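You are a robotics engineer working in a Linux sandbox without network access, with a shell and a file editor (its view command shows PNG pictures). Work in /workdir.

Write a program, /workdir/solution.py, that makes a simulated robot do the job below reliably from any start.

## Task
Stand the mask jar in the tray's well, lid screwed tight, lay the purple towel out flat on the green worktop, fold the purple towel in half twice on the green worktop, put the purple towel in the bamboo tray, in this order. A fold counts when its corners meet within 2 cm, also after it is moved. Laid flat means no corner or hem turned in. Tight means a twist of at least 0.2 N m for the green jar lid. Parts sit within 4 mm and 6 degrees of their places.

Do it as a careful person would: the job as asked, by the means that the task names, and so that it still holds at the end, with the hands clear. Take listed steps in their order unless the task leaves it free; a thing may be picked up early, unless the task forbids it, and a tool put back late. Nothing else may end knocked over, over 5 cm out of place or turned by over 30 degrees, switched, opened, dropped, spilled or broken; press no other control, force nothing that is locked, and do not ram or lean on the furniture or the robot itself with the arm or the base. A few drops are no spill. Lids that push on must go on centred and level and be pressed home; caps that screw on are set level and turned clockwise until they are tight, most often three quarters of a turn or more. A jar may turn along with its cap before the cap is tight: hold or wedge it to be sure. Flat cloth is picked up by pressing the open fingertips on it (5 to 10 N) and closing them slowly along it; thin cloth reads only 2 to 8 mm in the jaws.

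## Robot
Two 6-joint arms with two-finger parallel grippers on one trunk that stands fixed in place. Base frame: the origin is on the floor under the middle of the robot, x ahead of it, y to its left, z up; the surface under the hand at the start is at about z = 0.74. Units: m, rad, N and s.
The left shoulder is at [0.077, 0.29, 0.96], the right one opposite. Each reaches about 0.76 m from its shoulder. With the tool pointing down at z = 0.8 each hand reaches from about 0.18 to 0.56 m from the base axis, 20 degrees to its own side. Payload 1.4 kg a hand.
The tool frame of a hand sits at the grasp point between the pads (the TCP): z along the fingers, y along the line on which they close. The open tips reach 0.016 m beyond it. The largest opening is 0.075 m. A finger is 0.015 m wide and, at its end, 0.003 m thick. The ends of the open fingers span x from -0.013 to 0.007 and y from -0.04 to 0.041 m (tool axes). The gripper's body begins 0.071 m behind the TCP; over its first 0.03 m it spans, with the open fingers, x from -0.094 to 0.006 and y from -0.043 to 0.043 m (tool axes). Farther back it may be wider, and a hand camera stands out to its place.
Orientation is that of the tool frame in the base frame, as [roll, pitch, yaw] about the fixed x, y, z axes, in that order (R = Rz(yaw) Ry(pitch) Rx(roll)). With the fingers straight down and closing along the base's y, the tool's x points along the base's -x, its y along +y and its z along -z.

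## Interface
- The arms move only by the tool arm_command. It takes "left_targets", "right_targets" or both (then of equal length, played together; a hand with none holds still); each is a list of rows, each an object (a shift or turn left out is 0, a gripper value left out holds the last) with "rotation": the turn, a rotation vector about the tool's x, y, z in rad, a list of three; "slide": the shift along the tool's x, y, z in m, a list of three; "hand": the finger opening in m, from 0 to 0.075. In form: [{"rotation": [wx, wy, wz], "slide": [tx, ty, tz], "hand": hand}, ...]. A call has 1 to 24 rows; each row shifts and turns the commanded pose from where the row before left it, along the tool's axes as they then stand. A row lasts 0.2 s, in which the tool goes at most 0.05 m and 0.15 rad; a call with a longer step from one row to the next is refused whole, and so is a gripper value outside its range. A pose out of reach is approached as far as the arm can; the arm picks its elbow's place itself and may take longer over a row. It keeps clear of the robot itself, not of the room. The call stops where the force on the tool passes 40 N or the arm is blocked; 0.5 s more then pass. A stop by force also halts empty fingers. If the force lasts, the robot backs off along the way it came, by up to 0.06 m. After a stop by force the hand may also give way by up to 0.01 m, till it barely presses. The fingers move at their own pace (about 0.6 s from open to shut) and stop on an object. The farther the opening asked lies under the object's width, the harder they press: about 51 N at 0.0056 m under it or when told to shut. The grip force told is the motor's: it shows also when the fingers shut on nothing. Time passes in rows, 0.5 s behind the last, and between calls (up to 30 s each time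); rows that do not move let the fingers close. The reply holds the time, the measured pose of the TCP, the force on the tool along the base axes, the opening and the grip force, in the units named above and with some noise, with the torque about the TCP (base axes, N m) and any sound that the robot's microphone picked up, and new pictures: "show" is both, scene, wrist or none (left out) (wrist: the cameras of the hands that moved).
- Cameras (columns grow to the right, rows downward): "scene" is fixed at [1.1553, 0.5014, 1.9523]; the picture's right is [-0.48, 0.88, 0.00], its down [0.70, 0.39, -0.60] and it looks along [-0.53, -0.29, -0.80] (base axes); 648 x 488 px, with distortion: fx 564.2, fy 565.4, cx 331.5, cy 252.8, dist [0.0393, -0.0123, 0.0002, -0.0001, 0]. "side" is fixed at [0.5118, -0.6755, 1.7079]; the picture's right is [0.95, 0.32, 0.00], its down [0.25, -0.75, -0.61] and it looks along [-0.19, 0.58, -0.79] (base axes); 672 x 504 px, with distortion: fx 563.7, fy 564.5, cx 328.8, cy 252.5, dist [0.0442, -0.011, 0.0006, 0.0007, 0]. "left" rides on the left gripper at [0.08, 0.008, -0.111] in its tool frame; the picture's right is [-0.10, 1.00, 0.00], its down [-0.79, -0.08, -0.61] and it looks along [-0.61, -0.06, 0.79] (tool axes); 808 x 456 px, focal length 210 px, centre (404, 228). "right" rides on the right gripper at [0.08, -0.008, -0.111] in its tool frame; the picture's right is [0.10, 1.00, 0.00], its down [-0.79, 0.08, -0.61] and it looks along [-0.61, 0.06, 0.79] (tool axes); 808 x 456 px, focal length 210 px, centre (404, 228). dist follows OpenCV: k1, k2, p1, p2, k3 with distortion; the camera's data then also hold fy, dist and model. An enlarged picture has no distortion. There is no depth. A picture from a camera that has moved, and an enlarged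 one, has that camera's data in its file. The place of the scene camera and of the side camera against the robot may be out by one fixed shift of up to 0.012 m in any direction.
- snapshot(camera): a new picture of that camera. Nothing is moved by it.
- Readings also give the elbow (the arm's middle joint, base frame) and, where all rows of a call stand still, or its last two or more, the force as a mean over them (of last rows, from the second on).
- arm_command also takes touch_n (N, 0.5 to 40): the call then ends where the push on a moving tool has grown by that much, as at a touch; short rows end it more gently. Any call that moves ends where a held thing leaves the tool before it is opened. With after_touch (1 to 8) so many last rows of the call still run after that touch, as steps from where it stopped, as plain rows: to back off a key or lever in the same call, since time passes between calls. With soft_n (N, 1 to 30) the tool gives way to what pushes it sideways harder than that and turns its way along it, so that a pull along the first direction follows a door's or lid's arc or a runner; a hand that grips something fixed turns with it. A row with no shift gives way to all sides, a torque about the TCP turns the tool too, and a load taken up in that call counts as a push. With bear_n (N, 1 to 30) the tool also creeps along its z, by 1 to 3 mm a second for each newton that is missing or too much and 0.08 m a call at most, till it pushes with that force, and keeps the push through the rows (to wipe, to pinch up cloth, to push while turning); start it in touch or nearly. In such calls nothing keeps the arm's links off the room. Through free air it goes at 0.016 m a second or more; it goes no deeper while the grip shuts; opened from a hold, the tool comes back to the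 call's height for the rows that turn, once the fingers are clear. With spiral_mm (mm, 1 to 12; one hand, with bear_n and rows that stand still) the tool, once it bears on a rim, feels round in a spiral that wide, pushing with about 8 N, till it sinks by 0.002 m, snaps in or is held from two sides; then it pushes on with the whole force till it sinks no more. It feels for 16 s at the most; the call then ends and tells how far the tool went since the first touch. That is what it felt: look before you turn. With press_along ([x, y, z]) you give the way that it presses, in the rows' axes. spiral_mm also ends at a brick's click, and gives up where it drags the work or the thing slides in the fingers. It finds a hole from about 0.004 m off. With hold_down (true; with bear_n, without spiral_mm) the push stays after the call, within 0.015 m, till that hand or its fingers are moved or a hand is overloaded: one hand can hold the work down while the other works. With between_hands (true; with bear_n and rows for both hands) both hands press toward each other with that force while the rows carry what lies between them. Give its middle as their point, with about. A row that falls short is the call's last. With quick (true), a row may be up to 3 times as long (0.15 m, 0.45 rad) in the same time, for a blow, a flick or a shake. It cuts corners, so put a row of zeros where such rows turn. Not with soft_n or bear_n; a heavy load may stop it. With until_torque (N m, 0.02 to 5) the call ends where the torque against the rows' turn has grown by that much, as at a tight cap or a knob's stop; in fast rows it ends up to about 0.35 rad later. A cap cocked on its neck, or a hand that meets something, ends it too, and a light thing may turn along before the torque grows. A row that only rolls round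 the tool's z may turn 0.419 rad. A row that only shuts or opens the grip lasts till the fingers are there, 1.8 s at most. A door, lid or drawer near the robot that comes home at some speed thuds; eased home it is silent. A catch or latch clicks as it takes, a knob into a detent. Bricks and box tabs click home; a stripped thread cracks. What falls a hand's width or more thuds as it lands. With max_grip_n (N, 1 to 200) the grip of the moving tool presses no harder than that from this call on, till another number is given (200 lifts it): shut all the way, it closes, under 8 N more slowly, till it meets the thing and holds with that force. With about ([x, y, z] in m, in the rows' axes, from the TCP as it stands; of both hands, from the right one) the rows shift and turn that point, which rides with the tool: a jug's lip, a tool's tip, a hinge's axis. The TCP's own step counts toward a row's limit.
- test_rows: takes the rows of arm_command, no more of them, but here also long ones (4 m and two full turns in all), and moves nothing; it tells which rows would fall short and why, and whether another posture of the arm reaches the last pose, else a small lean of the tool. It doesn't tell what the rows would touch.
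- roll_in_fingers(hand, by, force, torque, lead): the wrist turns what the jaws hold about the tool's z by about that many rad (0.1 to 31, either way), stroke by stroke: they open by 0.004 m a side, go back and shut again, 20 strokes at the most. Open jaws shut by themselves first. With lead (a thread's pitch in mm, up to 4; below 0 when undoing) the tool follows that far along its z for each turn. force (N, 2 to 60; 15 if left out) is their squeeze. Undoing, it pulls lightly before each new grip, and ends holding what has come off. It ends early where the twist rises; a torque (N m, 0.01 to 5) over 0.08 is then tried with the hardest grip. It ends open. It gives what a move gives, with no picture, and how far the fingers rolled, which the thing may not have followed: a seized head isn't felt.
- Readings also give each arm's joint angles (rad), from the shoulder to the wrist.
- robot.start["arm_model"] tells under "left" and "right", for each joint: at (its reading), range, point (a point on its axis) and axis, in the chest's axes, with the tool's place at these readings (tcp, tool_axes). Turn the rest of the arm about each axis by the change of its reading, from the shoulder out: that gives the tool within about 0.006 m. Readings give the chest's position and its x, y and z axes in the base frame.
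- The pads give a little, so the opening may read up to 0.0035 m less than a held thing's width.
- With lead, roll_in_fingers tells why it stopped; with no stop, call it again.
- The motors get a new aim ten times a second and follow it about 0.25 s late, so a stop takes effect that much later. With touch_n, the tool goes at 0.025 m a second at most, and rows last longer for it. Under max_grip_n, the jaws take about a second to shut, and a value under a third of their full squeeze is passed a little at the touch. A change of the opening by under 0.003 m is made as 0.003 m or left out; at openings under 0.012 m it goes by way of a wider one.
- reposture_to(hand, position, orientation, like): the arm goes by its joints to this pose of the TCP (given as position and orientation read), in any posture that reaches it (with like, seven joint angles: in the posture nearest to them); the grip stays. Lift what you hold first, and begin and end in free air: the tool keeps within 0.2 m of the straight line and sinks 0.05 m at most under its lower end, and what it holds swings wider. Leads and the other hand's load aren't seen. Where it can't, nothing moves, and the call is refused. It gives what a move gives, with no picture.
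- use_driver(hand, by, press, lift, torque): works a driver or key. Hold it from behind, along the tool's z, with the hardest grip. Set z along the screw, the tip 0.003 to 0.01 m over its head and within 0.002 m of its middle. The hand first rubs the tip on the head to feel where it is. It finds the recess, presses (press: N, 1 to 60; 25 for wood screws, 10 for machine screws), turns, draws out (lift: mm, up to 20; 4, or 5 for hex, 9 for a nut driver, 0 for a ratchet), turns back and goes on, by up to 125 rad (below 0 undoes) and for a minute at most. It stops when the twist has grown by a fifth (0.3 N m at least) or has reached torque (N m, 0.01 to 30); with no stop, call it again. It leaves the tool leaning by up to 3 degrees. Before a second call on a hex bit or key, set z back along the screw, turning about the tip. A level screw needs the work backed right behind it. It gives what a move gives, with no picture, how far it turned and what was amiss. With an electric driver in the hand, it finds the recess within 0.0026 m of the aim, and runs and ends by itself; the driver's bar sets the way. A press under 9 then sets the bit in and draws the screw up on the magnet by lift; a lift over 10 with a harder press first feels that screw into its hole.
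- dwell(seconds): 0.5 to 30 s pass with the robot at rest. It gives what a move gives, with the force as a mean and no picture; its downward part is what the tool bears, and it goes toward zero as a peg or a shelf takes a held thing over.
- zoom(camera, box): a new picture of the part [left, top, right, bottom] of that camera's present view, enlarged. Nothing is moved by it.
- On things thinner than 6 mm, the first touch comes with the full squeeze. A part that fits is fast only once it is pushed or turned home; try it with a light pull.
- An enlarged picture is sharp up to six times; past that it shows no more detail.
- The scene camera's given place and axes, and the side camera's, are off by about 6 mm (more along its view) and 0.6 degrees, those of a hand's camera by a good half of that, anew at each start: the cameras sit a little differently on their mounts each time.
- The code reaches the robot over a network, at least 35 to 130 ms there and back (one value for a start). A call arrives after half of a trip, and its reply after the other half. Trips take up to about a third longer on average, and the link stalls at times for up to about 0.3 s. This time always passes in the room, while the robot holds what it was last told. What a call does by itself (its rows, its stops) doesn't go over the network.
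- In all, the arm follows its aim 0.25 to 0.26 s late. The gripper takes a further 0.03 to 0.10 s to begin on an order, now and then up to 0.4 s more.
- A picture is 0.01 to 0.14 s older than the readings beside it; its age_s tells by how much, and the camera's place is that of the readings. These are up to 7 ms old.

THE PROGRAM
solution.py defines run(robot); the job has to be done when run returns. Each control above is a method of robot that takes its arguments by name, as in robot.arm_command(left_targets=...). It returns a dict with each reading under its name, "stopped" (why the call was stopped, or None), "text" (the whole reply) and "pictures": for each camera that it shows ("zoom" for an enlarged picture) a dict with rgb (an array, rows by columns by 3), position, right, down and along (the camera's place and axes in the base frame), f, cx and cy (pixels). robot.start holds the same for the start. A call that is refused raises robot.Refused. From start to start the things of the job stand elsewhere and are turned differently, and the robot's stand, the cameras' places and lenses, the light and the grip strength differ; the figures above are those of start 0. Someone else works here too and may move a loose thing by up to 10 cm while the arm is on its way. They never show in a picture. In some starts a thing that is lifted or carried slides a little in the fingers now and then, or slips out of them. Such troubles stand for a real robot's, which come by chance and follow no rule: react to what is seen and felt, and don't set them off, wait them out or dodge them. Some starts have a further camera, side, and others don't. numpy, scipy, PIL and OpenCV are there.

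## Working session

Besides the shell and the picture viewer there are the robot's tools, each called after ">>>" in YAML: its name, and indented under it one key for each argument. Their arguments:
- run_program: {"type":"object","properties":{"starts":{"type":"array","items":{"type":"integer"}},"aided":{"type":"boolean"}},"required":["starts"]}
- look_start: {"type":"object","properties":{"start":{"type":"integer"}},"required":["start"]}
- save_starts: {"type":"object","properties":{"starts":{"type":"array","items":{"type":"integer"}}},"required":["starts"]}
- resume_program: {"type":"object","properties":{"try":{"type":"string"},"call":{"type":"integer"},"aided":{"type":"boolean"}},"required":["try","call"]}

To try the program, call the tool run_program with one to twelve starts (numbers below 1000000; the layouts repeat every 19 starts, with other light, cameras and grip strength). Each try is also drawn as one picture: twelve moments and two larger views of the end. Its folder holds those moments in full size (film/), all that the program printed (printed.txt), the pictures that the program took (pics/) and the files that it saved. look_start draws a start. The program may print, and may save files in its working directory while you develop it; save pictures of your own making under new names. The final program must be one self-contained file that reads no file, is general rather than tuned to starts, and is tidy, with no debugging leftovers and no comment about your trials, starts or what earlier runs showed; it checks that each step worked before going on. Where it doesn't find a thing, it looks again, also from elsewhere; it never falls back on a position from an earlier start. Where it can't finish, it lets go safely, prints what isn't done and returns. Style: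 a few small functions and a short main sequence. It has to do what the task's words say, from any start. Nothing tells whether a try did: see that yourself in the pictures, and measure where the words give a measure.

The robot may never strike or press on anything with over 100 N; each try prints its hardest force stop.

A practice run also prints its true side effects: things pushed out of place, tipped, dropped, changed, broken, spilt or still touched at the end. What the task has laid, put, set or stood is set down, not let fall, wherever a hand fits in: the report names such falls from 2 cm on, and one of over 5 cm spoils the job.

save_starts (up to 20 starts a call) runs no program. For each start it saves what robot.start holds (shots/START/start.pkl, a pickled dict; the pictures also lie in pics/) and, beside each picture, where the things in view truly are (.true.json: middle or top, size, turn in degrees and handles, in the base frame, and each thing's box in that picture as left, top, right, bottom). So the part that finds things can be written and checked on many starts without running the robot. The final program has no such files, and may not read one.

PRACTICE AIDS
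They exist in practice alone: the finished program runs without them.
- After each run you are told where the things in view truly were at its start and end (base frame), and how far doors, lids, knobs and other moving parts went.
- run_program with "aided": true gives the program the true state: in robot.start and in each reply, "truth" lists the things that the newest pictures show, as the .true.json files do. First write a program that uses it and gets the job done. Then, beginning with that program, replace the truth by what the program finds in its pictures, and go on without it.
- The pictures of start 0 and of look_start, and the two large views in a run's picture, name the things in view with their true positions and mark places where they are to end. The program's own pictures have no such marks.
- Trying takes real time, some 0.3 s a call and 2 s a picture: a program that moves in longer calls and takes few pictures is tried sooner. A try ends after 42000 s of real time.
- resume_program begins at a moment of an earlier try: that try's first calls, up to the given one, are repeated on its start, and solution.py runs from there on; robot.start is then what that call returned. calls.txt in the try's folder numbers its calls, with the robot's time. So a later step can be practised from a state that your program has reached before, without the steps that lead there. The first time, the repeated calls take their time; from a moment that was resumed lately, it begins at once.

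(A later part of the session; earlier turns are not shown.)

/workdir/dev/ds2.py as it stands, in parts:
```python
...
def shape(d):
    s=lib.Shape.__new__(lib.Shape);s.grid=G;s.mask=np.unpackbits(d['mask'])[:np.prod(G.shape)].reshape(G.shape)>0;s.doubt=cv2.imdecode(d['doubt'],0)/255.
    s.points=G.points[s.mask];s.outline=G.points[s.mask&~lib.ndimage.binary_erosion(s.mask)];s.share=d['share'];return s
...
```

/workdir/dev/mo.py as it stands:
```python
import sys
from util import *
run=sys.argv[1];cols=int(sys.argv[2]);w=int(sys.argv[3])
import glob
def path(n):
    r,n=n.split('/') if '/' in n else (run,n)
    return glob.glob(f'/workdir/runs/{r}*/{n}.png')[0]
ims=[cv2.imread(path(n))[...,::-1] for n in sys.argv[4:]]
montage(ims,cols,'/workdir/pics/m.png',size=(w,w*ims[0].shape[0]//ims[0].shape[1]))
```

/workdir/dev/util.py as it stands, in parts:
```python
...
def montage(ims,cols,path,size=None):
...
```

```bash
cd /workdir/dev; ls ../runs/121_start305/pics | grep zoom.png | tr '\n' ' '; python3 mo.py 121_start307 2 800 pics/187_right pics/188_zoom pics/190_zoom pics/229_zoom
```

```text
023_zoom.png 033_zoom.png 047_zoom.png 057_zoom.png 075_zoom.png 095_zoom.png 104_zoom.png 110_zoom.png 142_zoom.png 148_zoom.png 163_zoom.png 172_zoom.png 188_zoom.png 190_zoom.png 194_zoom.png 202_zoom.png 222_zoom.png 224_zoom.png 228_zoom.png 236_zoom.png 260_zoom.png 262_zoom.png 265_zoom.png 274_zoom.png 293_zoom.png 295_zoom.png 299_zoom.png 307_zoom.png 326_zoom.png 328_zoom.png 332_zoom.png 340_zoom.png 359_zoom.png 361_zoom.png 364_zoom.png 373_zoom.png 388_zoom.png 390_zoom.png 393_zoom.png 401_zoom.png 416_zoom.png 418_zoom.png 421_zoom.png 429_zoom.png 448_zoom.png 450_zoom.png 454_zoom.png 462_zoom.png 481_zoom.png 483_zoom.png 486_zoom.png 494_zoom.png 509_zoom.png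 511_zoom.png 514_zoom.png 522_zoom.png 537_zoom.png 539_zoom.png 542_zoom.png 550_zoom.png Traceback (most recent call last):
  File "/workdir/dev/mo.py", line 8, in <module>
    ims=[cv2.imread(path(n))[...,::-1] for n in sys.argv[4:]]
                    ~~~~^^^
  File "/workdir/dev/mo.py", line 7, in path
    return glob.glob(f'/workdir/runs/{r}*/{n}.png')[0]
           ~~~~~~~~~~~~~~~~~~~~~~~~~~~~~~~~~~~~~~~~^^^
IndexError: list index out of range
```

View /workdir/pics/m.png

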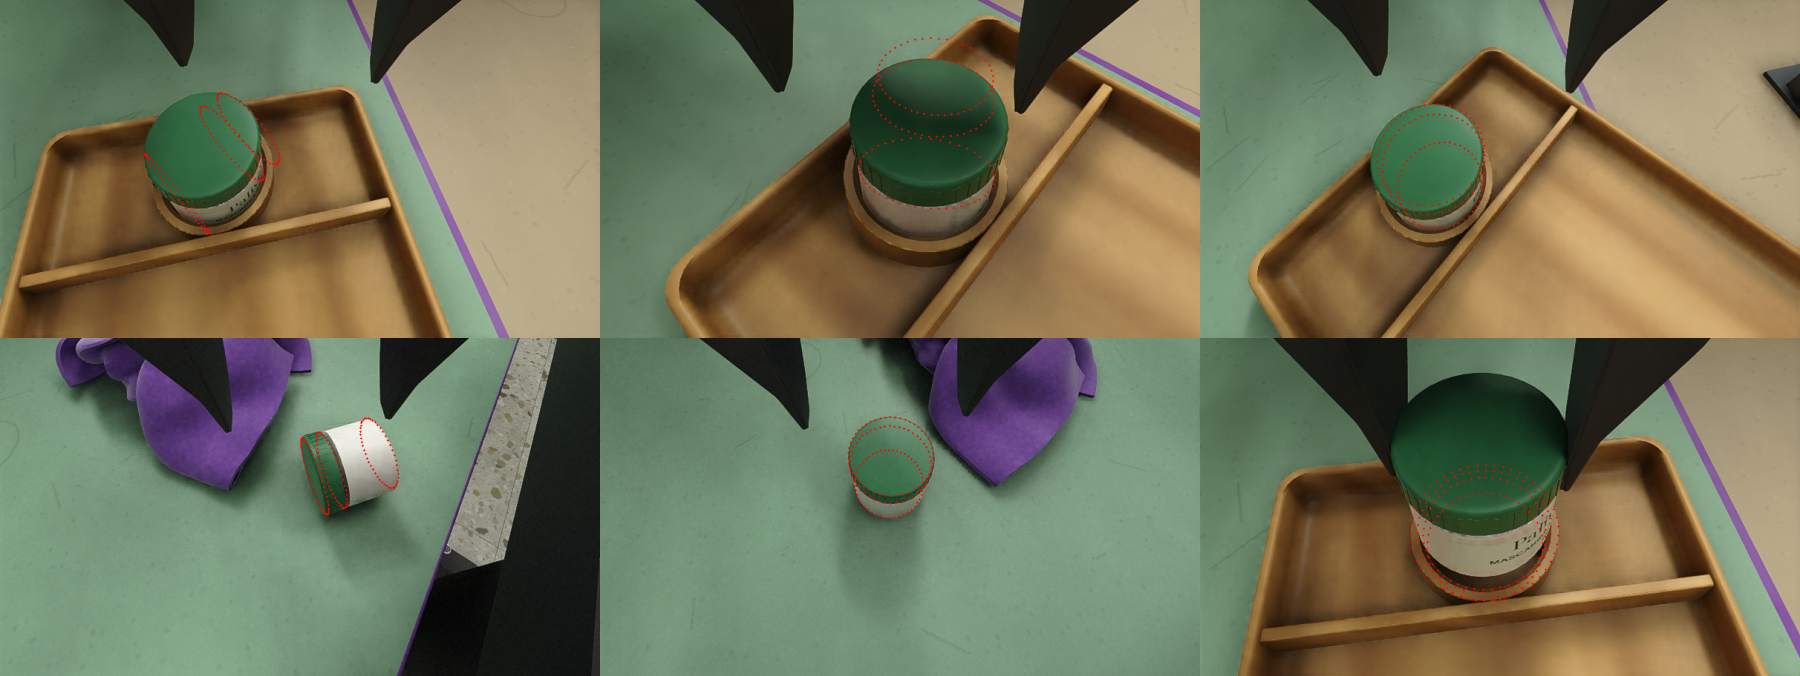

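```bash
cd /workdir/dev; cat > mp.py <<'EOF'
import sys
from util import *
cols=int(sys.argv[1]);w=int(sys.argv[2])
ims=[cv2.imread('/workdir/runs/'+n+'.png')[...,::-1] for n in sys.argv[3:]]
montage(ims,cols,'/workdir/pics/m.png',size=(w,w*ims[0].shape[0]//ims[0].shape[1]))
EOF
python3 mp.py 3 600 121_start307/pics/{187_right,188_zoom,190_zoom} 121_start305/pics/{187_right,188_zoom,190_zoom} && echo ok; cat harness.py; cat exp79.py
```

```text
ok


import pickle, os, time
np.set_printoptions(suppress=True, precision=1, linewidth=200)
OUT = open('dev.txt', 'w')
def say(*a):
    print(*a, file=OUT, flush=True)
class Counting:
    def __init__(s, r): s.watch = 0; s.r = r; s.n = 0; s.truth = {}; s.note(r.start)
    def note(s, reply):
        for t in reply.get('truth') or []: s.truth[t['name']] = t
    def __getattr__(s, k):
        f = getattr(s.r, k)
        if k in ('start', 'Refused'): return f
        def g(**kw):
            if k=='arm_command' and 'show' not in kw and getattr(s,'watch',0): kw['show']='wrist'
            s.n += 1; reply = f(**kw); s.note(reply)
            odd = [l[:300] for l in reply['text'].split('\n') if not l.startswith(('left_', 'right_', 'chest', 't:', 'left joints allow', 'right joints allow', 'stops so far', 'picture'))]
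            if odd and k not in ('snapshot', 'zoom', 'test_rows'): say('  !', s.n, k, odd)
            return reply
        return g
def save_state(b, **extra):
    st = dict(arms=[{k: v for k, v in a.__dict__.items() if k not in('reply','load')} for a in b.arms], top=b.worktop.numbers, n=b.robot.n, truth=b.robot.truth,
              extra={**getattr(b, 'extra', {}), **extra}, model=b.start0, job={k:getattr(b,k) for k in('tight','tried','folds','closed','troubled','foldings','squarings')}, tray=b.tray.__dict__)
    b.extra = st['extra']
    pickle.dump(st, open(f'state_{b.robot.n}.pkl', 'wb')); pass
def begin(robot, state=None):
    r = Counting(robot)
    if state is None:
        b = Body(r); b.start0 = {k: v for k, v in robot.start.items() if k != 'pictures'}; b.views = survey(b)
        keep_all('views',b.views)
        T = r.truth; c = T.get('green worktop', {}).get('top'); w = b.worktop
        b.extra = {}
        if c:
            mid = np.array([w.far - .305 - .003, (w.left + w.right) / 2 + .001]); b.extra['gauge'] = (np.array(c[:2]), mid, w.numbers[0])
        save_state(b); return b
    st = pickle.load(open(state, 'rb')); b = Body.__new__(Body); b.robot = r; r.n = st['n']; r.truth = {**st['truth'], **r.truth}
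    b.left, b.right = b.arms = Arm.__new__(Arm), Arm.__new__(Arm)
    for a, d in zip(b.arms, st['arms']): a.__dict__.update(d)
    b.worktop = Worktop(st['top']); b.extra = st['extra']; b.start0 = st['model']; b.reply = robot.start
    if 'left_position' in robot.start: b.take(robot.start)
    b.troubled=False;b.tried=[(0,0)]
    b.__dict__.update(st.get('job') or dict(tight=b.extra.get('tight',True),tried=[],folds=0,closed=np.pi))
    if 'tray' in st: b.tray=Tray.__new__(Tray);b.tray.__dict__.update(st['tray'])
    return b
def mine(b, p):
    c, mid, yaw = b.extra['gauge']; p = np.array(p, float); out = p.copy()
    out[..., :2] = (p[..., :2] - c + mid) @ turn([0, 0, yaw])[:2, :2].T; return out
def true_of(b, name, key='centre'): return mine(b, b.robot.truth[name][key])
def keep(name, v):
    d = dict(rgb=v.rgb, focal=v.focal, centre=v.centre, place=v.place, axes=v.axes, colour=v.arm.colour, arm=v.arm.side if v.arm else None)
    pickle.dump(d, open(name + '.view', 'wb'))
def tell(b, arm, tag=''):
    r = b.reply; s = arm.side
    say(b.robot.n, tag, 't', r['t'], 'p', (arm.pose[0] - TOP * UP) * 1e3, 'F', r.get(s + '_mean force', r[s + '_wrist_force']), 'Tq', r[s + '_wrist_torque'], 'gap', r[s + '_finger_gap'], r[s + '_grip_force'], 'miss', (arm.measured[0] - arm.aim[0]) * 1e3)
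def box(c,r,h): return np.array([[c[0]+i*r,c[1]+j*r,TOP+k*h] for i in(-1,1) for j in(-1,1) for k in(0,1)])
def towel(b,tag=''):
    t=b.robot.truth['purple towel'];c=mine(b,t['own_corners'])
    say('   towel',tag,((c-TOP*UP)*1e3).round().astype(int).tolist(),'top',round(t['top_z']-TOP,3),'open',t['lies_open'],'sides',norm(c-np.roll(c,-1,0))*1e3,{k:v for k,v in t.items() if k not in('name','centre','corners','top_z','own_corners','lies_open','box')})
    return c
def shot(b,name,cam='scene'):
    r=b.robot.snapshot(camera=cam);cv2.imwrite(name+'.png',r['pictures'][cam]['rgb'][...,::-1])
def pinch0(b,spots,opening=.04,depth=.004,rows=5):
    b.move({a:[(at(p,.06),F)] for a,(p,F) in spots.items()},hand=opening,rest=0)
    b.move({a:[(at(p,.03),F),(at(p,depth),F)] for a,(p,F) in spots.items()},rest=2,step=.015)
    for a in spots: tell(b,a,'pressed')
    b.send({a:[{'hand':h} for h in np.linspace(opening,0,rows+1)[1:].tolist()]+[{}] for a in spots},show='wrist')
    for a in spots: tell(b,a,'shut')
def depth(a,p,force): return force*norm(np.array(p[:2])-a.points[1][:2])**2/60
def pinch1(b,spots,opening=.05,force=8,layers=1,grip=30,above=.06):
    h=.018+.003*layers
    b.move({a:[(at(p,above),F)] for a,(p,F) in spots.items()},hand=opening,rest=0)
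    b.move({a:[(at(p,h+.012),F),(at(p,h-depth(a,p,force)),F)] for a,(p,F) in spots.items()},rest=1,step=.015)
    for a in spots: tell(b,a,'pressed')
    b.send({a:[{'hand':0},{}] for a in spots},max_grip_n=grip)
    for a in spots: tell(b,a,'shut')
def fold1(b,c):
    L,R=b.arms;far={R:c[1,:2],L:c[2,:2]}
    P={a:far[a]+[-.033,-a.sign*.014] for a in b.arms}
    F=lambda a:facing(-a.sign*np.pi/2)
    pinch1(b,{a:(P[a],F(a)) for a in b.arms},opening=.045)
    yc=(P[L][1]+P[R][1])/2
    def both(*path,**k): return b.move({a:[(at([x if x else P[a][0],yc+a.sign*.208 if x else P[a][1]],h),F(a)) for x,h in path] for a in b.arms},**k)
    both((0,.04),(.48,.2),(.52,.31),step=.03,rest=2)
    both((.44,.26),(.31,.13),step=.03,rest=1);shot(b,'f1a');c=towel(b)
    free={R:c[0,:2],L:c[3,:2]}
    def fin(*path,**k): return b.move({a:[(at(free[a]+[dx,-a.sign*.011],h),F(a)) for dx,h in path] for a in b.arms},**k)
    fin((-.11,.105),(-.065,.06),(-.048,.035),(-.048,.012),step=.02);shot(b,'f1b');towel(b);tell(b,L);tell(b,R)
    fin((-.014,.012),step=.006,hand=(.004,.07));tell(b,L);tell(b,R)
    fin((-.014,.06),(-.06,.16));shot(b,'f1c');return towel(b,'FOLD1')
def spread(c): return "spread %.0f"%(max(norm(c[i,:2]-c[j,:2]) for i in range(4) for j in range(i))*1e3)
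def purple(v): return norm(v.tint-[-.54,-.78])<.35
def rect_of(b,views,h=.008):
    g=Grid();m=largest(g.share(views,lambda v:purple(v)&(v.beside_hand()>0),h)[0]>.3)
    r=cv2.minAreaRect((g.points[m]*1e3).astype(np.float32));p=cv2.boxPoints(r)/1e3
    say('rect',(p*1e3).round().tolist());return p
def scoop_pose(arm,point,way,tilt,h,opening=OPEN,flip=1):
    F=facing(heading(way)-flip*np.pi/2,0,flip*tilt)
    low=-np.sign(F[2,1])
    return at(point,h)-F@[0,low*(opening/2+.003),TIP],F
def crease_pose(pin,way,gap,tilt,h,flip=1):
    F=facing(heading(way)-flip*np.pi/2,0,flip*tilt)
    return at(pin,h)-F@[0,flip*(gap/2+.0015),TIP],F
def crease_grip(b,arm,e,way,D=.05,t0=.15,t1=.15,force=7,flip=1,n=14):
    pin=e+D*way;h=.012-depth(arm,pin,force)
    b.go(arm,crease_pose(pin,way,OPEN,t0,.07,flip),hand=OPEN,rest=0)
    b.go(arm,crease_pose(pin,way,OPEN,t0,.035,flip),crease_pose(pin,way,OPEN,t0,h,flip),step=.012);tell(b,arm,'pressed')
    gaps=np.linspace(OPEN,.018,n+1)[1:]
    rows,arm.aim=arm.rows_to([crease_pose(pin,way,g,t,h,flip) for g,t in zip(gaps,np.linspace(t0,t1,n+1)[1:])])
    for r,g in zip(rows,gaps): r['hand']=float(g)
    b.send({arm:rows});tell(b,arm,'narrow')
    b.send({arm:[{'hand':0},{}]},max_grip_n=30);tell(b,arm,'shut')
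def pattern(b,u,tag=''):
    t=b.robot.truth['purple towel'];c=mine(b,t['own_corners']);d=(c[:,:2]-c[:,:2].mean(0))*1e3;u=toward(u)
    say('   ',tag,'at',(c.mean(0)[:2]*1e3).round(),'along',(d@u).round(),'across',(d@[-u[1],u[0]]).round(),'z',((c[:,2]-TOP)*1e3).round(),spread(c),'top',round(t['top_z']-TOP,3))
    return c
def stack(b,u,tag='',order=(1,0,3,2)):
    t=b.robot.truth['purple towel'];c=mine(b,t['own_corners'])[list(order)];d=(c[:,:2]-c[:,:2].mean(0))*1e3;u=toward(u);I=lambda a:np.round(a).astype(int).tolist()
    say(tag,'at',I(c.mean(0)[:2]*1e3),'along',I(d@u),'across',I(d@[-u[1],u[0]]),'z',I((c[:,2]-TOP)*1e3),spread(c))
    return c
def rpy(arm):
    F=arm.pose[1];z=F[:,2];return np.round([np.arcsin(z[0]),np.arcsin(z[1]),heading(-F[:,0])],2).tolist()
def flip2(b,D=.05,w=.03,s=.03,tilt=0.,pitch=.15,rim=-.253,pics=True):
    L,R=b.arms;c=towel(b)
    b.go(L,(at([.3,.33],.22),facing(0)))
    u=unit(c[2:,:2].mean(0)-c[:2,:2].mean(0));n=np.array([u[1],-u[0]]);A=heading(n)
    P=c[:2,:2].mean(0)-w*n+(D-.039)*u
    pinch1(b,{R:(P,facing(A,pitch,.1))},opening=.075,layers=2,force=11);towel(b)
    if pics: keep('p',look(b,R,box(R.pose[0],.05,.04)))
    def go(*path,**k): return b.go(R,*[(at(p,h),facing(A,pitch,r)) for p,h,r in path],**k)
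    go((P,.04,.1),([P[0],rim+.0],.13,0),([P[0],rim-.05],.19,0),step=.025);c=towel(b)
    if pics: shot(b,'s2')
    E=c[2:,:2].mean(0);u=toward(np.pi/2);n=toward(0);A=0
    T=E-w*n
    go((T-.22*u,.17,0),(T-.15*u,.155,0),step=.025);c=towel(b);E=c[2:,:2].mean(0);T=E-w*n
    if pics: shot(b,'s3');keep('q',look(b,R))
    go((T-.09*u,.11,-tilt/2),(T-s*u,.055,-tilt),step=.02);towel(b);tell(b,R);say(rpy(R))
    if pics: shot(b,'s4');keep('r',look(b,R,box(R.pose[0],.06,.04)))
    b.send({R:[{'hand':.075},{}]});shot(b,'s5');stack(b,np.pi/2,'open',(2,3,0,1))
    go((T+(.05-s)*u,.055,-tilt),step=.015)
    go((T+(.04-s)*u,.12,0),(T-.1*u-.03*n,.2,0));shot(b,'s6');return stack(b,np.pi/2,'FOLD2',(2,3,0,1))
def grab(b,arm,e,way,D=.055,tilt=.15,force=7):
    P=e+(D-.039)*way
    pinch1(b,{arm:(P,facing(heading(way)-np.pi/2,0,tilt))},opening=.075,layers=2.5,force=force)
    return P
def flip1(b,D=.035,w=.022,s=.02,shear=.007,goal=.45,op=.055,pics=True,hold=False):
    L,R=b.arms;c=towel(b);c=c[:,:2]
    o=np.argsort(c[:,0]);near=c[o[:2]][np.argsort(-c[o[:2],1])];fi=o[2:][np.argsort(-c[o[2:],1])]
    P={a:near[k]+[D-op/2-.0015,-a.sign*w] for k,a in enumerate(b.arms)}
    F=lambda a,r=0:facing(-a.sign*np.pi/2,0,a.sign*r)
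    pinch1(b,{a:(P[a],F(a,.06)) for a in b.arms},opening=op,force=8);towel(b)
    if pics: keep('f1p',look(b,L,box(L.pose[0],.05,.04)))
    def both(f,*path,**k): return b.move({a:[(at(f[a]+[dx,0],h),F(a)) for dx,h in path] for a in b.arms},**k)
    both(P,(0,.04),step=.025,rest=0)
    G={a:np.array([goal-.2,P[a][1]]) for a in b.arms}
    both(G,(0,.11),step=.025);c=towel(b)[:,:2]
    if pics: shot(b,'f1a')
    T={a:c[fi[k]]+[0,shear-a.sign*(w+.002)] for k,a in enumerate(b.arms)}
    both(T,(-.14,.105),(-.09,.09),(-.055,.06),(-s,.045),step=.02);towel(b);tell(b,L);tell(b,R)
    if pics: shot(b,'f1b');keep('f1q',look(b,L,box(L.pose[0],.05,.04)))
    if hold: return T
    b.send({a:[{'hand':.075},{}] for a in b.arms})
    both(T,(0,.045),(0,.1),(-.1,.18));shot(b,'f1c');return towel(b,'FOLD1')
def into_tray(b,c,A,near,yc,D=.06,w=.035,pics=True):
    L,R=b.arms;O=(2,3,0,1);u=toward(A);n=toward(A-np.pi/2)
    P=c[:,:2].mean(0)-w*n-(D-.039)*u
    pinch1(b,{R:(P,facing(A-np.pi/2,.25,-.15))},opening=.075,layers=2.5,force=12)
    def go(name,*path,**k):
        b.go(R,*[(at([x,y],h),facing(np.radians(a),0,r)) for x,y,h,a,r in path],**{'step':.02,**k})
        if name and pics: shot(b,name);stack(b,np.radians(path[-1][3]+90),name,O)
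    y=yc+.065-w;a=np.degrees(A)-90
    go('',(*P,.06,a,0),(P[0]-.02,P[1]-.05,.15,0,0),(.37,-.15,.25,0,0))
    go('t2',(near+.2,y,.25,90,0),(near+.24,y,.245,90,0),rest=3)
    go('t3',(near+.24,y,.215,90,0),(near+.175,y,.18,90,0),(near+.11,y,.11,90,0),(near+.07,y,.055,90,0))
    b.send({R:[{'hand':.075},{}]});go('t4',(near+.069,y,.055,90,0))
    go('t5',(near+.035,y,.06,90,.2),(near+.01,y,.07,90,.45),step=.012);tell(b,R)
    go('',(near+.04,y,.13,90,.3),(.36,-.15,.2,0,0),step=.035);shot(b,'t6');stack(b,np.pi,'END',O)

def keep_all(name,views):
    pickle.dump([dict(rgb=v.rgb, focal=v.focal, centre=v.centre, place=v.place, axes=v.axes, colour=v.arm.colour, arm=v.arm.side) for v in views],open(name+'.pkl','wb'))
TR={'n':0,'b':None}
def mosaic(b,shape,views,name):
    g=Grid((.17,-.33),(.75,.4),.0012);acc=np.zeros(g.shape+(3,));W=np.zeros(g.shape)
    for v in views:
        w=g.warp(v,v.clear&(v.beside_hand()>0),.004)**4/(1e-3+(norm(g.points-v.place[:2])/(v.place[2]-TOP))**2+.1)**6+1e-12*g.warp(v,v.clear,.004)
        acc+=w[...,None]*g.warp(v,v.rgb,.004);W+=w
    I=np.clip(acc/np.maximum(W,1e-20)[...,None]*1.2,0,255).astype(np.uint8)
    cs,_=cv2.findContours((shape.grid.read(shape.mask,g.points)>.5).astype(np.uint8),cv2.RETR_EXTERNAL,cv2.CHAIN_APPROX_NONE);cv2.drawContours(I,cs,-1,(255,255,0),1)
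    if 'purple towel' in b.robot.truth and 'gauge' in b.extra:
        for k,p in enumerate(g.index(mine(b,b.robot.truth['purple towel']['own_corners']))): cv2.circle(I,(int(p[1]),int(p[0])),3,[(255,0,0),(0,255,255),(255,255,255),(0,0,0)][k],-1)
    cv2.imwrite(name+'.png',I[::-1,::-1,::-1])
def tw(b):
    if 'purple towel' not in b.robot.truth or 'gauge' not in b.extra: return ''
    t=b.robot.truth['purple towel'];c=mine(b,t['own_corners'])
    return f"{((c-TOP*UP)*1e3).round().astype(int).tolist()} open {t['lies_open']} top {round((t['top_z']-TOP)*1e3)}".replace(', ',' ')
def trace(tag,*a):
    b=TR['b'];out=[]
    if tag=='held' or b is None: return
    if tag=='shot': shot(b,f's{b.robot.n+1}');say(b.robot.n,'shot',tw(b));return
    if tag=='shape':
        mosaic(b,a[0],a[1],f'o{b.robot.n}');keep_all(f'views_{b.robot.n}',a[1]);save_state(b);say(b.robot.n,'shape %.3f'%a[0].share,tw(b),*a[2:]);return
    if a and isinstance(a[0],View):
        v,th,pose=a[:3];I=v.rgb.copy()
        for p in v.pixels(pose[0]+th.points@pose[1].T): cv2.circle(I,(int(p[0]+.5),int(p[1]+.5)),1,(255,0,0),-1)
        TR['n']+=1;cv2.imwrite(f"m{TR['n']}.png",I[::-1,::-1,::-1]);keep(f"m{TR['n']}",v);out.append(f"[m{TR['n']}] {th.name}")
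        a=((pose[0]-TOP*UP),)+a[3:]
    for x in a:
        if isinstance(x,Arm):
            r=b.reply;out.append(f"{x.side[0]} {np.round((x.pose[0]-TOP*UP)*1e3).astype(int).tolist()} {rpy(x)} Fz {r[x.side+'_wrist_force'][2]} gap {x.gap*1e3:.1f}".replace(', ',' '))
        elif isinstance(x,tuple): out.append(str(np.round((x[0]-TOP*UP)*1e3,1)))
        elif isinstance(x,np.ndarray): out.append(str(np.round(x*1e3,1)))
        elif isinstance(x,float): out.append(f'{x:.4g}' if abs(x)<.1 else f'{x:.2f}')
        else: out.append(str(x))
    say(b.robot.n,tag,*out)
    if tag=='step': save_state(b,tight=b.tight);keep_all(f'views_{b.robot.n}',b.views)
    T=b.robot.truth
    if getattr(b.robot,'watch',0) and tag in('turned','down','lid above seat','tight','seated','aligned') and 'mask jar' in T:
        say('      true',*[f"{n[-3:]} {np.round((true_of(b,n)-TOP*UP)*1e3).astype(int)} yaw {T[n]['yaw']} tilt {T[n]['tilt']}" for n in('green jar lid','mask jar')])
def find_state(robot):
    import glob
    if robot.start['t']==0: return None
    j=np.r_[np.array(robot.start['left_joint angles'])[JOINTS],np.array(robot.start['right_joint angles'])[JOINTS]]
    for f in sorted(glob.glob('/workdir/runs/0[5-9]*/state_*.pkl')+glob.glob('/workdir/runs/[1-9]*/state_*.pkl')):
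        try: st=pickle.load(open(f,'rb'))
        except Exception: continue
        if abs(np.r_[st['arms'][0]['joints'],st['arms'][1]['joints']]-j).max()<1e-6: say('from',f);return f
    raise RuntimeError('no state')
_begin=begin
def begin(*a):
    if len(a)==1: a=(a[0],find_state(a[0]))
    b=_begin(*a);TR['b']=b
    for arm in b.arms: arm.__dict__.setdefault('lost',False);arm.__dict__.setdefault('load',None)
    return b

def tr(b,tag):
    b.robot.snapshot(camera='left');T=b.robot.truth
    l,j=np.array(T['green jar lid']['centre']),np.array(T['mask jar']['centre'])
    say('   TRUE',tag,'lid-jar',(l-j)*1e3,'jar',j*1e3,'tilt',T['green jar lid']['tilt'],T['mask jar']['tilt'])

def zshot(b,name,lo=(.15,-.25,0),hi=(.6,.3,.4),cam='scene'):
    p=b.start0.get('cams',{}).get(cam) if 0 else None
    if 'cam' not in TR: TR['cam']=b.robot.snapshot(camera=cam)['pictures'][cam]
    p=TR['cam'];X=np.array([[x,y,TOP+z] for x in(lo[0],hi[0]) for y in(lo[1],hi[1]) for z in(lo[2],hi[2])])-p['position']
    u=np.c_[p['cx']+p['f']*(X@p['right'])/(X@p['along']),p['cy']+p['f']*(X@p['down'])/(X@p['along'])]
    H,W=p['rgb'].shape[:2];m=(u.min(0)+u.max(0))/2;h=min(1,max(np.ptp(u,axis=0)/[W,H]))*np.array([W,H])/2;m=np.clip(m,h,[W,H]-h)
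    r=b.robot.zoom(camera=cam,box=[int(v) for v in(*(m-h),*(m+h))]);cv2.imwrite(name+'.png',r['pictures']['zoom']['rgb'][...,::-1]);say(b.robot.n,name,tw(b),'gaps %.1f %.1f'%(b.left.gap*1e3,b.right.gap*1e3))
_trace=trace
def trace(*a):
    try: _trace(*a)
    except Exception as e: say('TRACE ERROR',a[0],repr(e))
def fresh(b):
    b.robot.snapshot(camera='scene');return mine(b,b.robot.truth['purple towel']['own_corners'])
def pairs(b,tag):
    c=fresh(b);o=np.argsort(c[:,1]);I=lambda a:np.round(a*1e3).astype(int).tolist();out=[]
    top=TR.get('top',[0,3])
    for p in (o[:2],o[2:]):
        p=sorted(p,key=lambda k:k in top);out+=[I(c[p[1],:2]-c[p[0],:2]),'z',I(c[p,2]-TOP)]
    say(b.robot.n,tag,'top-bottom R/L',*out,'at',I(c[o[0],:2]),I(c[o[3],:2]))
def stack2(b,tag):
    c=fresh(b);t=b.robot.truth['purple towel'];u=heading(c[:,:2].mean(0)-mine(b,t['centre'])[:2])-.57
    u=np.round(u/(np.pi/2)+(.0))*np.pi/2 if abs(wrap(4*u))<1.2 else u
    stack(b,heading(c[:,:2].mean(0)-mine(b,t['centre'])[:2])+.57 if TR.get('free') else np.round((heading(c[:,:2].mean(0)-mine(b,t['centre'])[:2])+.57)/(np.pi/2))*np.pi/2,f'{b.robot.n} {tag}',(2,3,0,1))
_trace2=trace
def trace(tag,*a):
    b=TR['b']
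    try:
        if tag=='corner':
            v,tip,h=a;I=v.rgb.copy();p=v.pixels(at(tip,h));cv2.circle(I,(int(p[0]+.5),int(p[1]+.5)),3,(255,255,0),-1);cv2.imwrite(f'c{b.robot.n}.png',I[::-1,::-1,::-1]);keep(f'c{b.robot.n}',v);pickle.dump((tip,mine(b,b.robot.truth['purple towel']['own_corners']) if b.robot.truth else None),open(f'c{b.robot.n}.true','wb'))
            if 'purple towel' in b.robot.truth:
                c=mine(b,b.robot.truth['purple towel']['own_corners'])[:,:2];d=(tip-c)*1e3
                say(b.robot.n,'corner',v.arm.side[0],np.round(tip*1e3),'seen-true',[(k,*np.round(d[k],1).tolist()) for k in range(4) if norm(d[k])<45])
        elif tag=='look': v=look(b,a[0],[at(a[1]+.06*c,.01) for c in CORNERS]);keep(f'l{b.robot.n}',v);cv2.imwrite(f'l{b.robot.n}.png',v.rgb[::-1,::-1,::-1])
        elif tag=='pairs': pairs(b,a[0])
        elif tag=='stack': stack2(b,a[0])
        else: _trace2(tag,*a)
    except Exception as e: say('TRACE ERROR',tag,repr(e))
_trace3=trace
def trace(tag,*a):
    b=TR['b']
    if tag=='pic':
        p=a[0].pose[0];zshot(b,f'p{b.robot.n}',(p[0]-.08,p[1]-.07,0),(p[0]+.08,p[1]+.12,.08))
    else: _trace3(tag,*a)
_trace4=trace
def trace(tag,*a):
    b=TR['b']
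    if tag=='beyond':
        v=a[1];cv2.imwrite(f'l{b.robot.n}.png',v.rgb[::-1,::-1,::-1]);keep(f'l{b.robot.n}',v);out=''
        if 'purple towel' in b.robot.truth: c=mine(b,b.robot.truth['purple towel']['own_corners']);out='true %.1f'%((c[:2,0].max()-c[2:,0].max())*1e3)
        say(b.robot.n,'beyond %.1f'%(a[0]*1e3),out)
    else: _trace4(tag,*a)

_trace5=trace
def trace(tag,*a):
    b=TR['b']
    if tag=='bite':
        v=a[-1];cv2.imwrite(f'b{b.robot.n}.png',v.rgb[::-1,::-1,::-1]);keep(f'b{b.robot.n}',v);_trace5(tag,np.array(a[:-1]),tips_place(b.right),b.right,tw(b))
    else: _trace5(tag,*a)
Q=dict(mode='all')
def lay(b,tag):
    c=fresh(b)[TR['ord']];say(b.robot.n,'LAY',tag,np.round((c-TOP*UP)*1e3).astype(int).tolist());return c
def tray_at(b): return np.round(true_of(b,'bamboo tray')[:2]*1e3)
_t9=trace
def trace(tag,*a):
    b=TR['b']
    if tag in('creases','creases2'): pass
    elif tag=='crease': say(b.robot.n,tag,np.array(a)*1e3)
    elif tag=='crease2': say(b.robot.n,tag,np.r_[a[0],a[1]]*1e3,a[2])
    elif tag=='FLAT': say(b.robot.n,'PARAMS',b.foldings,P2);d=fresh(b)[:,:2];TR['ord']=[np.argmax(d@k) for k in([1,1],[-1,1],[-1,-1],[1,-1])]
    elif (tag,*a[:1])==('pairs','FOLD1'): lay(b,'F1')
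    elif tag=='stack' and a[0]=='END': lay(b,'IN')
    elif tag in('pairs','stack'): pass
    elif tag=='four':
        n=b.robot.n
        for k,v in enumerate(a[0][::-1]): keep(f'f2_{n-2+k}',v)
        T=lay(b,'F2');pickle.dump((a[1],T),open(f'f2_{n}.true','wb'));e=(a[2]-T[:,:2])*1e3
        say(n,'four',a[3],np.round(e-np.nanmedian(e,0)).tolist())
    else: _t9(tag,*a)
def endwall(b):
    tray=b.tray;shape=Shape(b,b.views,.015)
    point,gap=shape.points.mean(0)-0.02*tray.along+.02*tray.left,HOLLOW[0]/2+((shape.outline-tray.hollow)@tray.along).min()
    shove(b,point,point-(gap+0.025)*tray.along,[tray.angle]*2,layers=6);say('gap',gap*1e3)
def run(robot):
    import traceback
    t=time.time();b=begin(robot)
    try:
        if not b.tight: say('JAR DONE',persist(b,jar_step,put_back,16))
        for i in range(2):
            done=persist(b,towel_step,lay_down,40);say(b.robot.n,'TOWEL DONE',done,b.foldings,b.squarings)
            if not done: break
            lay(b,'SQ');t0=tray_at(b)
            with suppress(Failed): endwall(b)
            rest(b);lay(b,'SQ2');say('tray',tray_at(b)-t0)
            zshot(b,f'e{b.robot.n}',(*(b.tray.middle-[.18,.1]),0),(*(b.tray.middle+[.18,.1]),.05))
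            b.folds=0;b.foldings=0;b.tried=[(0,0)]
            if b.robot.n>450: break
    except Exception: say(traceback.format_exc())
    say('wall',time.time()-t,b.reply['t'])
```

View /workdir/pics/m.png

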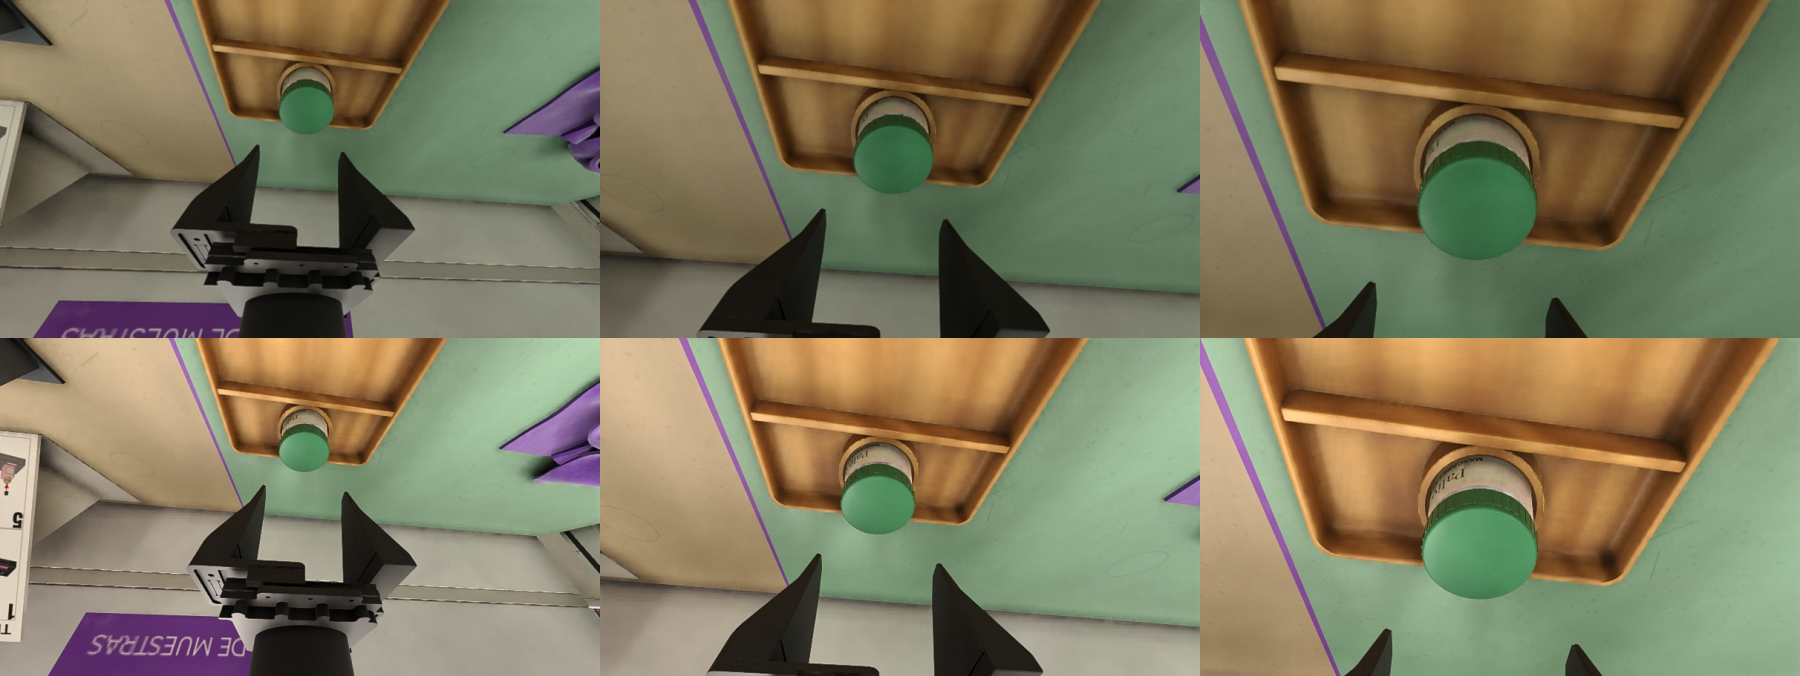

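```bash
cd /workdir/runs; grep -c "stopped" 120_*/printed.txt; grep -h "  !" 120_*/dev.txt | sed -E 's/^  ! [0-9]+ //; s/[0-9]+(\.[0-9]+)?/N/g' | cut -c1-260 | sort | uniq -c | sort -rn | head -20; cat 121_start307/pics/190_zoom.json; cat 121_start307/pics/187_right.json | head -c 1200
```

```text
120_start212/printed.txt:0
120_start213/printed.txt:0
120_start214/printed.txt:0
120_start215/printed.txt:1
120_start216/printed.txt:0
120_start217/printed.txt:0
120_start218/printed.txt:1
120_start219/printed.txt:0
120_start220/printed.txt:2
120_start221/printed.txt:0
120_start222/printed.txt:2
120_start223/printed.txt:0
     12 arm_command ['stopped in row N (left hand): the torque grew by the amount asked; the commanded pose is now the measured one']
     10 arm_command ["right hand out of reach, approached as far as the arm can: row N (row N: the arm would meet the robot's body; short by N m and N rad)"]
      4 arm_command ['stopped in row N (right hand): the held thing left the tool; the commanded pose is now the measured one']
      4 arm_command ['right hand out of reach, approached as far as the arm can: row N (row N: the arm would meet the other arm; short by N m and N rad)']
      4 arm_command ['left hand out of reach, approached as far as the arm can: row N (row N: the arm would meet the other arm; short by N m and N rad)']
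      1 arm_command ['stopped in row N (left hand): the held thing left the tool; the commanded pose is now the measured one']
{"position": [0.4704, -0.3106, 0.9425], "right": [-0.1443, 0.9891, -0.0306], "down": [0.6134, 0.1137, 0.7815], "along": [0.7764, 0.094, -0.6231], "f": 452.8, "cx": 354.3, "cy": 451.6, "age_s": 0.04}{"position": [0.4704, -0.3106, 0.9425], "right": [-0.1443, 0.9891, -0.0306], "down": [0.6134, 0.1137, 0.7815], "along": [0.7765, 0.094, -0.6231], "f": 209.6, "cx": 404.0, "cy": 228.0, "age_s": 0.026}
```

```bash
cd /workdir/runs; for s in 215 220 222; do echo == $s; cat 120_start$s/printed.txt; grep -B5 -A2 "out of reach" 120_start$s/dev.txt | cut -c1-230 | head -60; done
```

```text
== 215
The corners don't meet closely enough: the towel is folded anew.
Trying again: the fingers missed the towel
Trying again: a hand was stopped on its way
The corners don't meet closely enough: the towel is folded anew.
Trying again: the fingers missed the towel
The corners don't meet closely enough: the towel is folded anew.
506 edge 0.26 -0.98 1.00 -0.05396
506 grip [380.6  24. ] -0.09871
509 pinch r [381 30 18] [0.0 0.03 -0.09] Fz 8.3 gap 4.6
513 shape 0.135 [[603 125 3] [471 281 3] [314 91 3] [447 -73 31]] open 0.62 top 52
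513 grip [502.6   3.6] -1.93
  ! 520 arm_command ['left hand out of reach, approached as far as the arm can: row 14 (row 14: the arm would meet the other arm; short by 0.01 m and 0.087 rad)']
  ! 524 arm_command ['left hand out of reach, approached as far as the arm can: row 2 (row 2: the arm would meet the other arm; short by 0.012 m and 0.087 rad)']
  ! 528 arm_command ['left hand out of reach, approached as far as the arm can: row 1 (row 1: the arm would meet the other arm; short by 0.012 m and 0.087 rad)']
528 FAILED a hand was stopped on its way
539 shape 0.710 [[637 122 3] [461 254 3] [313 25 3] [487 -151 4]] open 0.71 top 42
--
682 shot [[473 38 3] [488 41 12] [512 -11 22] [369 -158 68]] open 0.26 top 96
685 pinch l [479 5 27] [0.11 -0.09 -0.79] Fz 7.9 gap 0.0
689 pinch l [477 3 27] [0.1 -0.1 -0.79] Fz 7.4 gap 0.0
693 pinch l [477 2 28] [0.1 -0.1 -0.79] Fz 6.3 gap 0.0
693 FAILED the fingers missed the towel
  ! 694 arm_command ['right hand out of reach, approached as far as the arm can: row 5 (row 5: the arm would meet the other arm; short by 0.02 m and 0.0 rad)']
704 shape 0.271 [[460 32 3] [475 35 9] [503 -4 22] [421 -217 24]] open 0.27 top 55
704 edge 0.20 0.13 -1.00 -0.20
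== 220
Trying again: a hand was stopped on its way
Trying again: the fingers missed the towel
Trying again: a hand was stopped over the towel
Trying again: the towel was lost on the way
206 grip [307.1 -59.7] -0.45
209 pinch l [309 -63 25] [-0.0 -0.02 -0.45] Fz 9.6 gap 10.9
213 pinch l [307 -65 23] [-0.01 -0.03 -0.45] Fz 8.6 gap 5.1
217 shape 0.173 [[316 21 33] [418 -193 3] [517 -142 5] [332 40 20]] open 0.34 top 59
217 grip [ 498.9 -105.3] 0.50
  ! 220 arm_command ['right hand out of reach, approached as far as the arm can: row 4 (row 4: the arm would meet the other arm; short by 0.005 m and 0.0 rad)']
  ! 225 arm_command ['right hand out of reach, approached as far as the arm can: row 4 (row 4: the arm would meet the other arm; short by 0.013 m and 0.0 rad)']
  ! 230 arm_command ['right hand out of reach, approached as far as the arm can: row 4 (row 4: the arm would meet the other arm; short by 0.009 m and 0.0 rad)']
230 FAILED a hand was stopped over the towel
  ! 231 arm_command ['left hand out of reach, approached as far as the arm can: row 1 (row 1: the arm would meet the other arm; short by 0.018 m and 0.0 rad)']
242 shape 0.289 [[436 135 64] [345 56 6] [408 -96 3] [508 119 14]] open 0.28 top 68
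242 edge 0.17 0.40 -1.00 -0.19
== 222
Trying again: the closed jar slipped out of the fingers
Trying again: a hand was stopped on its way
The corners don't meet closely enough: the towel is folded anew.
Trying again: a hand was stopped over the towel
The corners don't meet closely enough: the towel is folded anew.
Trying again: the fingers missed the towel
201 measure [m15] the fallen jar [ 346.1 -166.5    0. ] 0.02615 [ 0.4 -0.9  0. ] 0.027
204 right -1.15 -0.60 0.84 [ 340. -170.]
204 pick the fallen jar -0.60 -1.15
207 measure [m16] the fallen jar [ 343.9 -168.2    0. ] 0.04392 0.96
210 at r [345 -171 37] [-0.23 0.55 -1.15] Fz 0.8 gap 74.9 [ 345.5 -171.9   36.4]
  ! 227 arm_command ["right hand out of reach, approached as far as the arm can: row 2 (row 2: the arm would meet the robot's body; short by 0.023 m and 0.0 rad)"]
237 measure [m17] the fallen jar [ 344.8 -169.7    0. ] 0.15 [0. 0. 1.] 0.027
237 step [ 344.8 -169.7]
--
476 pinch l [448 -5 24] [0.06 -0.08 -0.79] Fz 6.6 gap 3.2
483 stretch 0.27 0.03134 0.003 0.0038
492 shape 0.373 [[391 367 3] [498 216 52] [289 276 3] [279 354 8]] open 0.38 top 52
492 edge 0.17 -0.20 -1.00 -0.06778
492 grip [267.  224.4] -0.01159
  ! 502 arm_command ["right hand out of reach, approached as far as the arm can: row 1 (row 1: the arm would meet the robot's body; short by 0.013 m and 0.0 rad)"]
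  ! 507 arm_command ["right hand out of reach, approached as far as the arm can: row 1 (row 1: the arm would meet the robot's body; short by 0.013 m and 0.0 rad)"]
  ! 512 arm_command ["right hand out of reach, approached as far as the arm can: row 1 (row 1: the arm would meet the robot's body; short by 0.012 m and 0.0 rad)"]
512 FAILED a hand was stopped over the towel
522 shape 0.372 [[391 367 3] [498 216 52] [289 276 3] [279 354 8]] open 0.38 top 52
```

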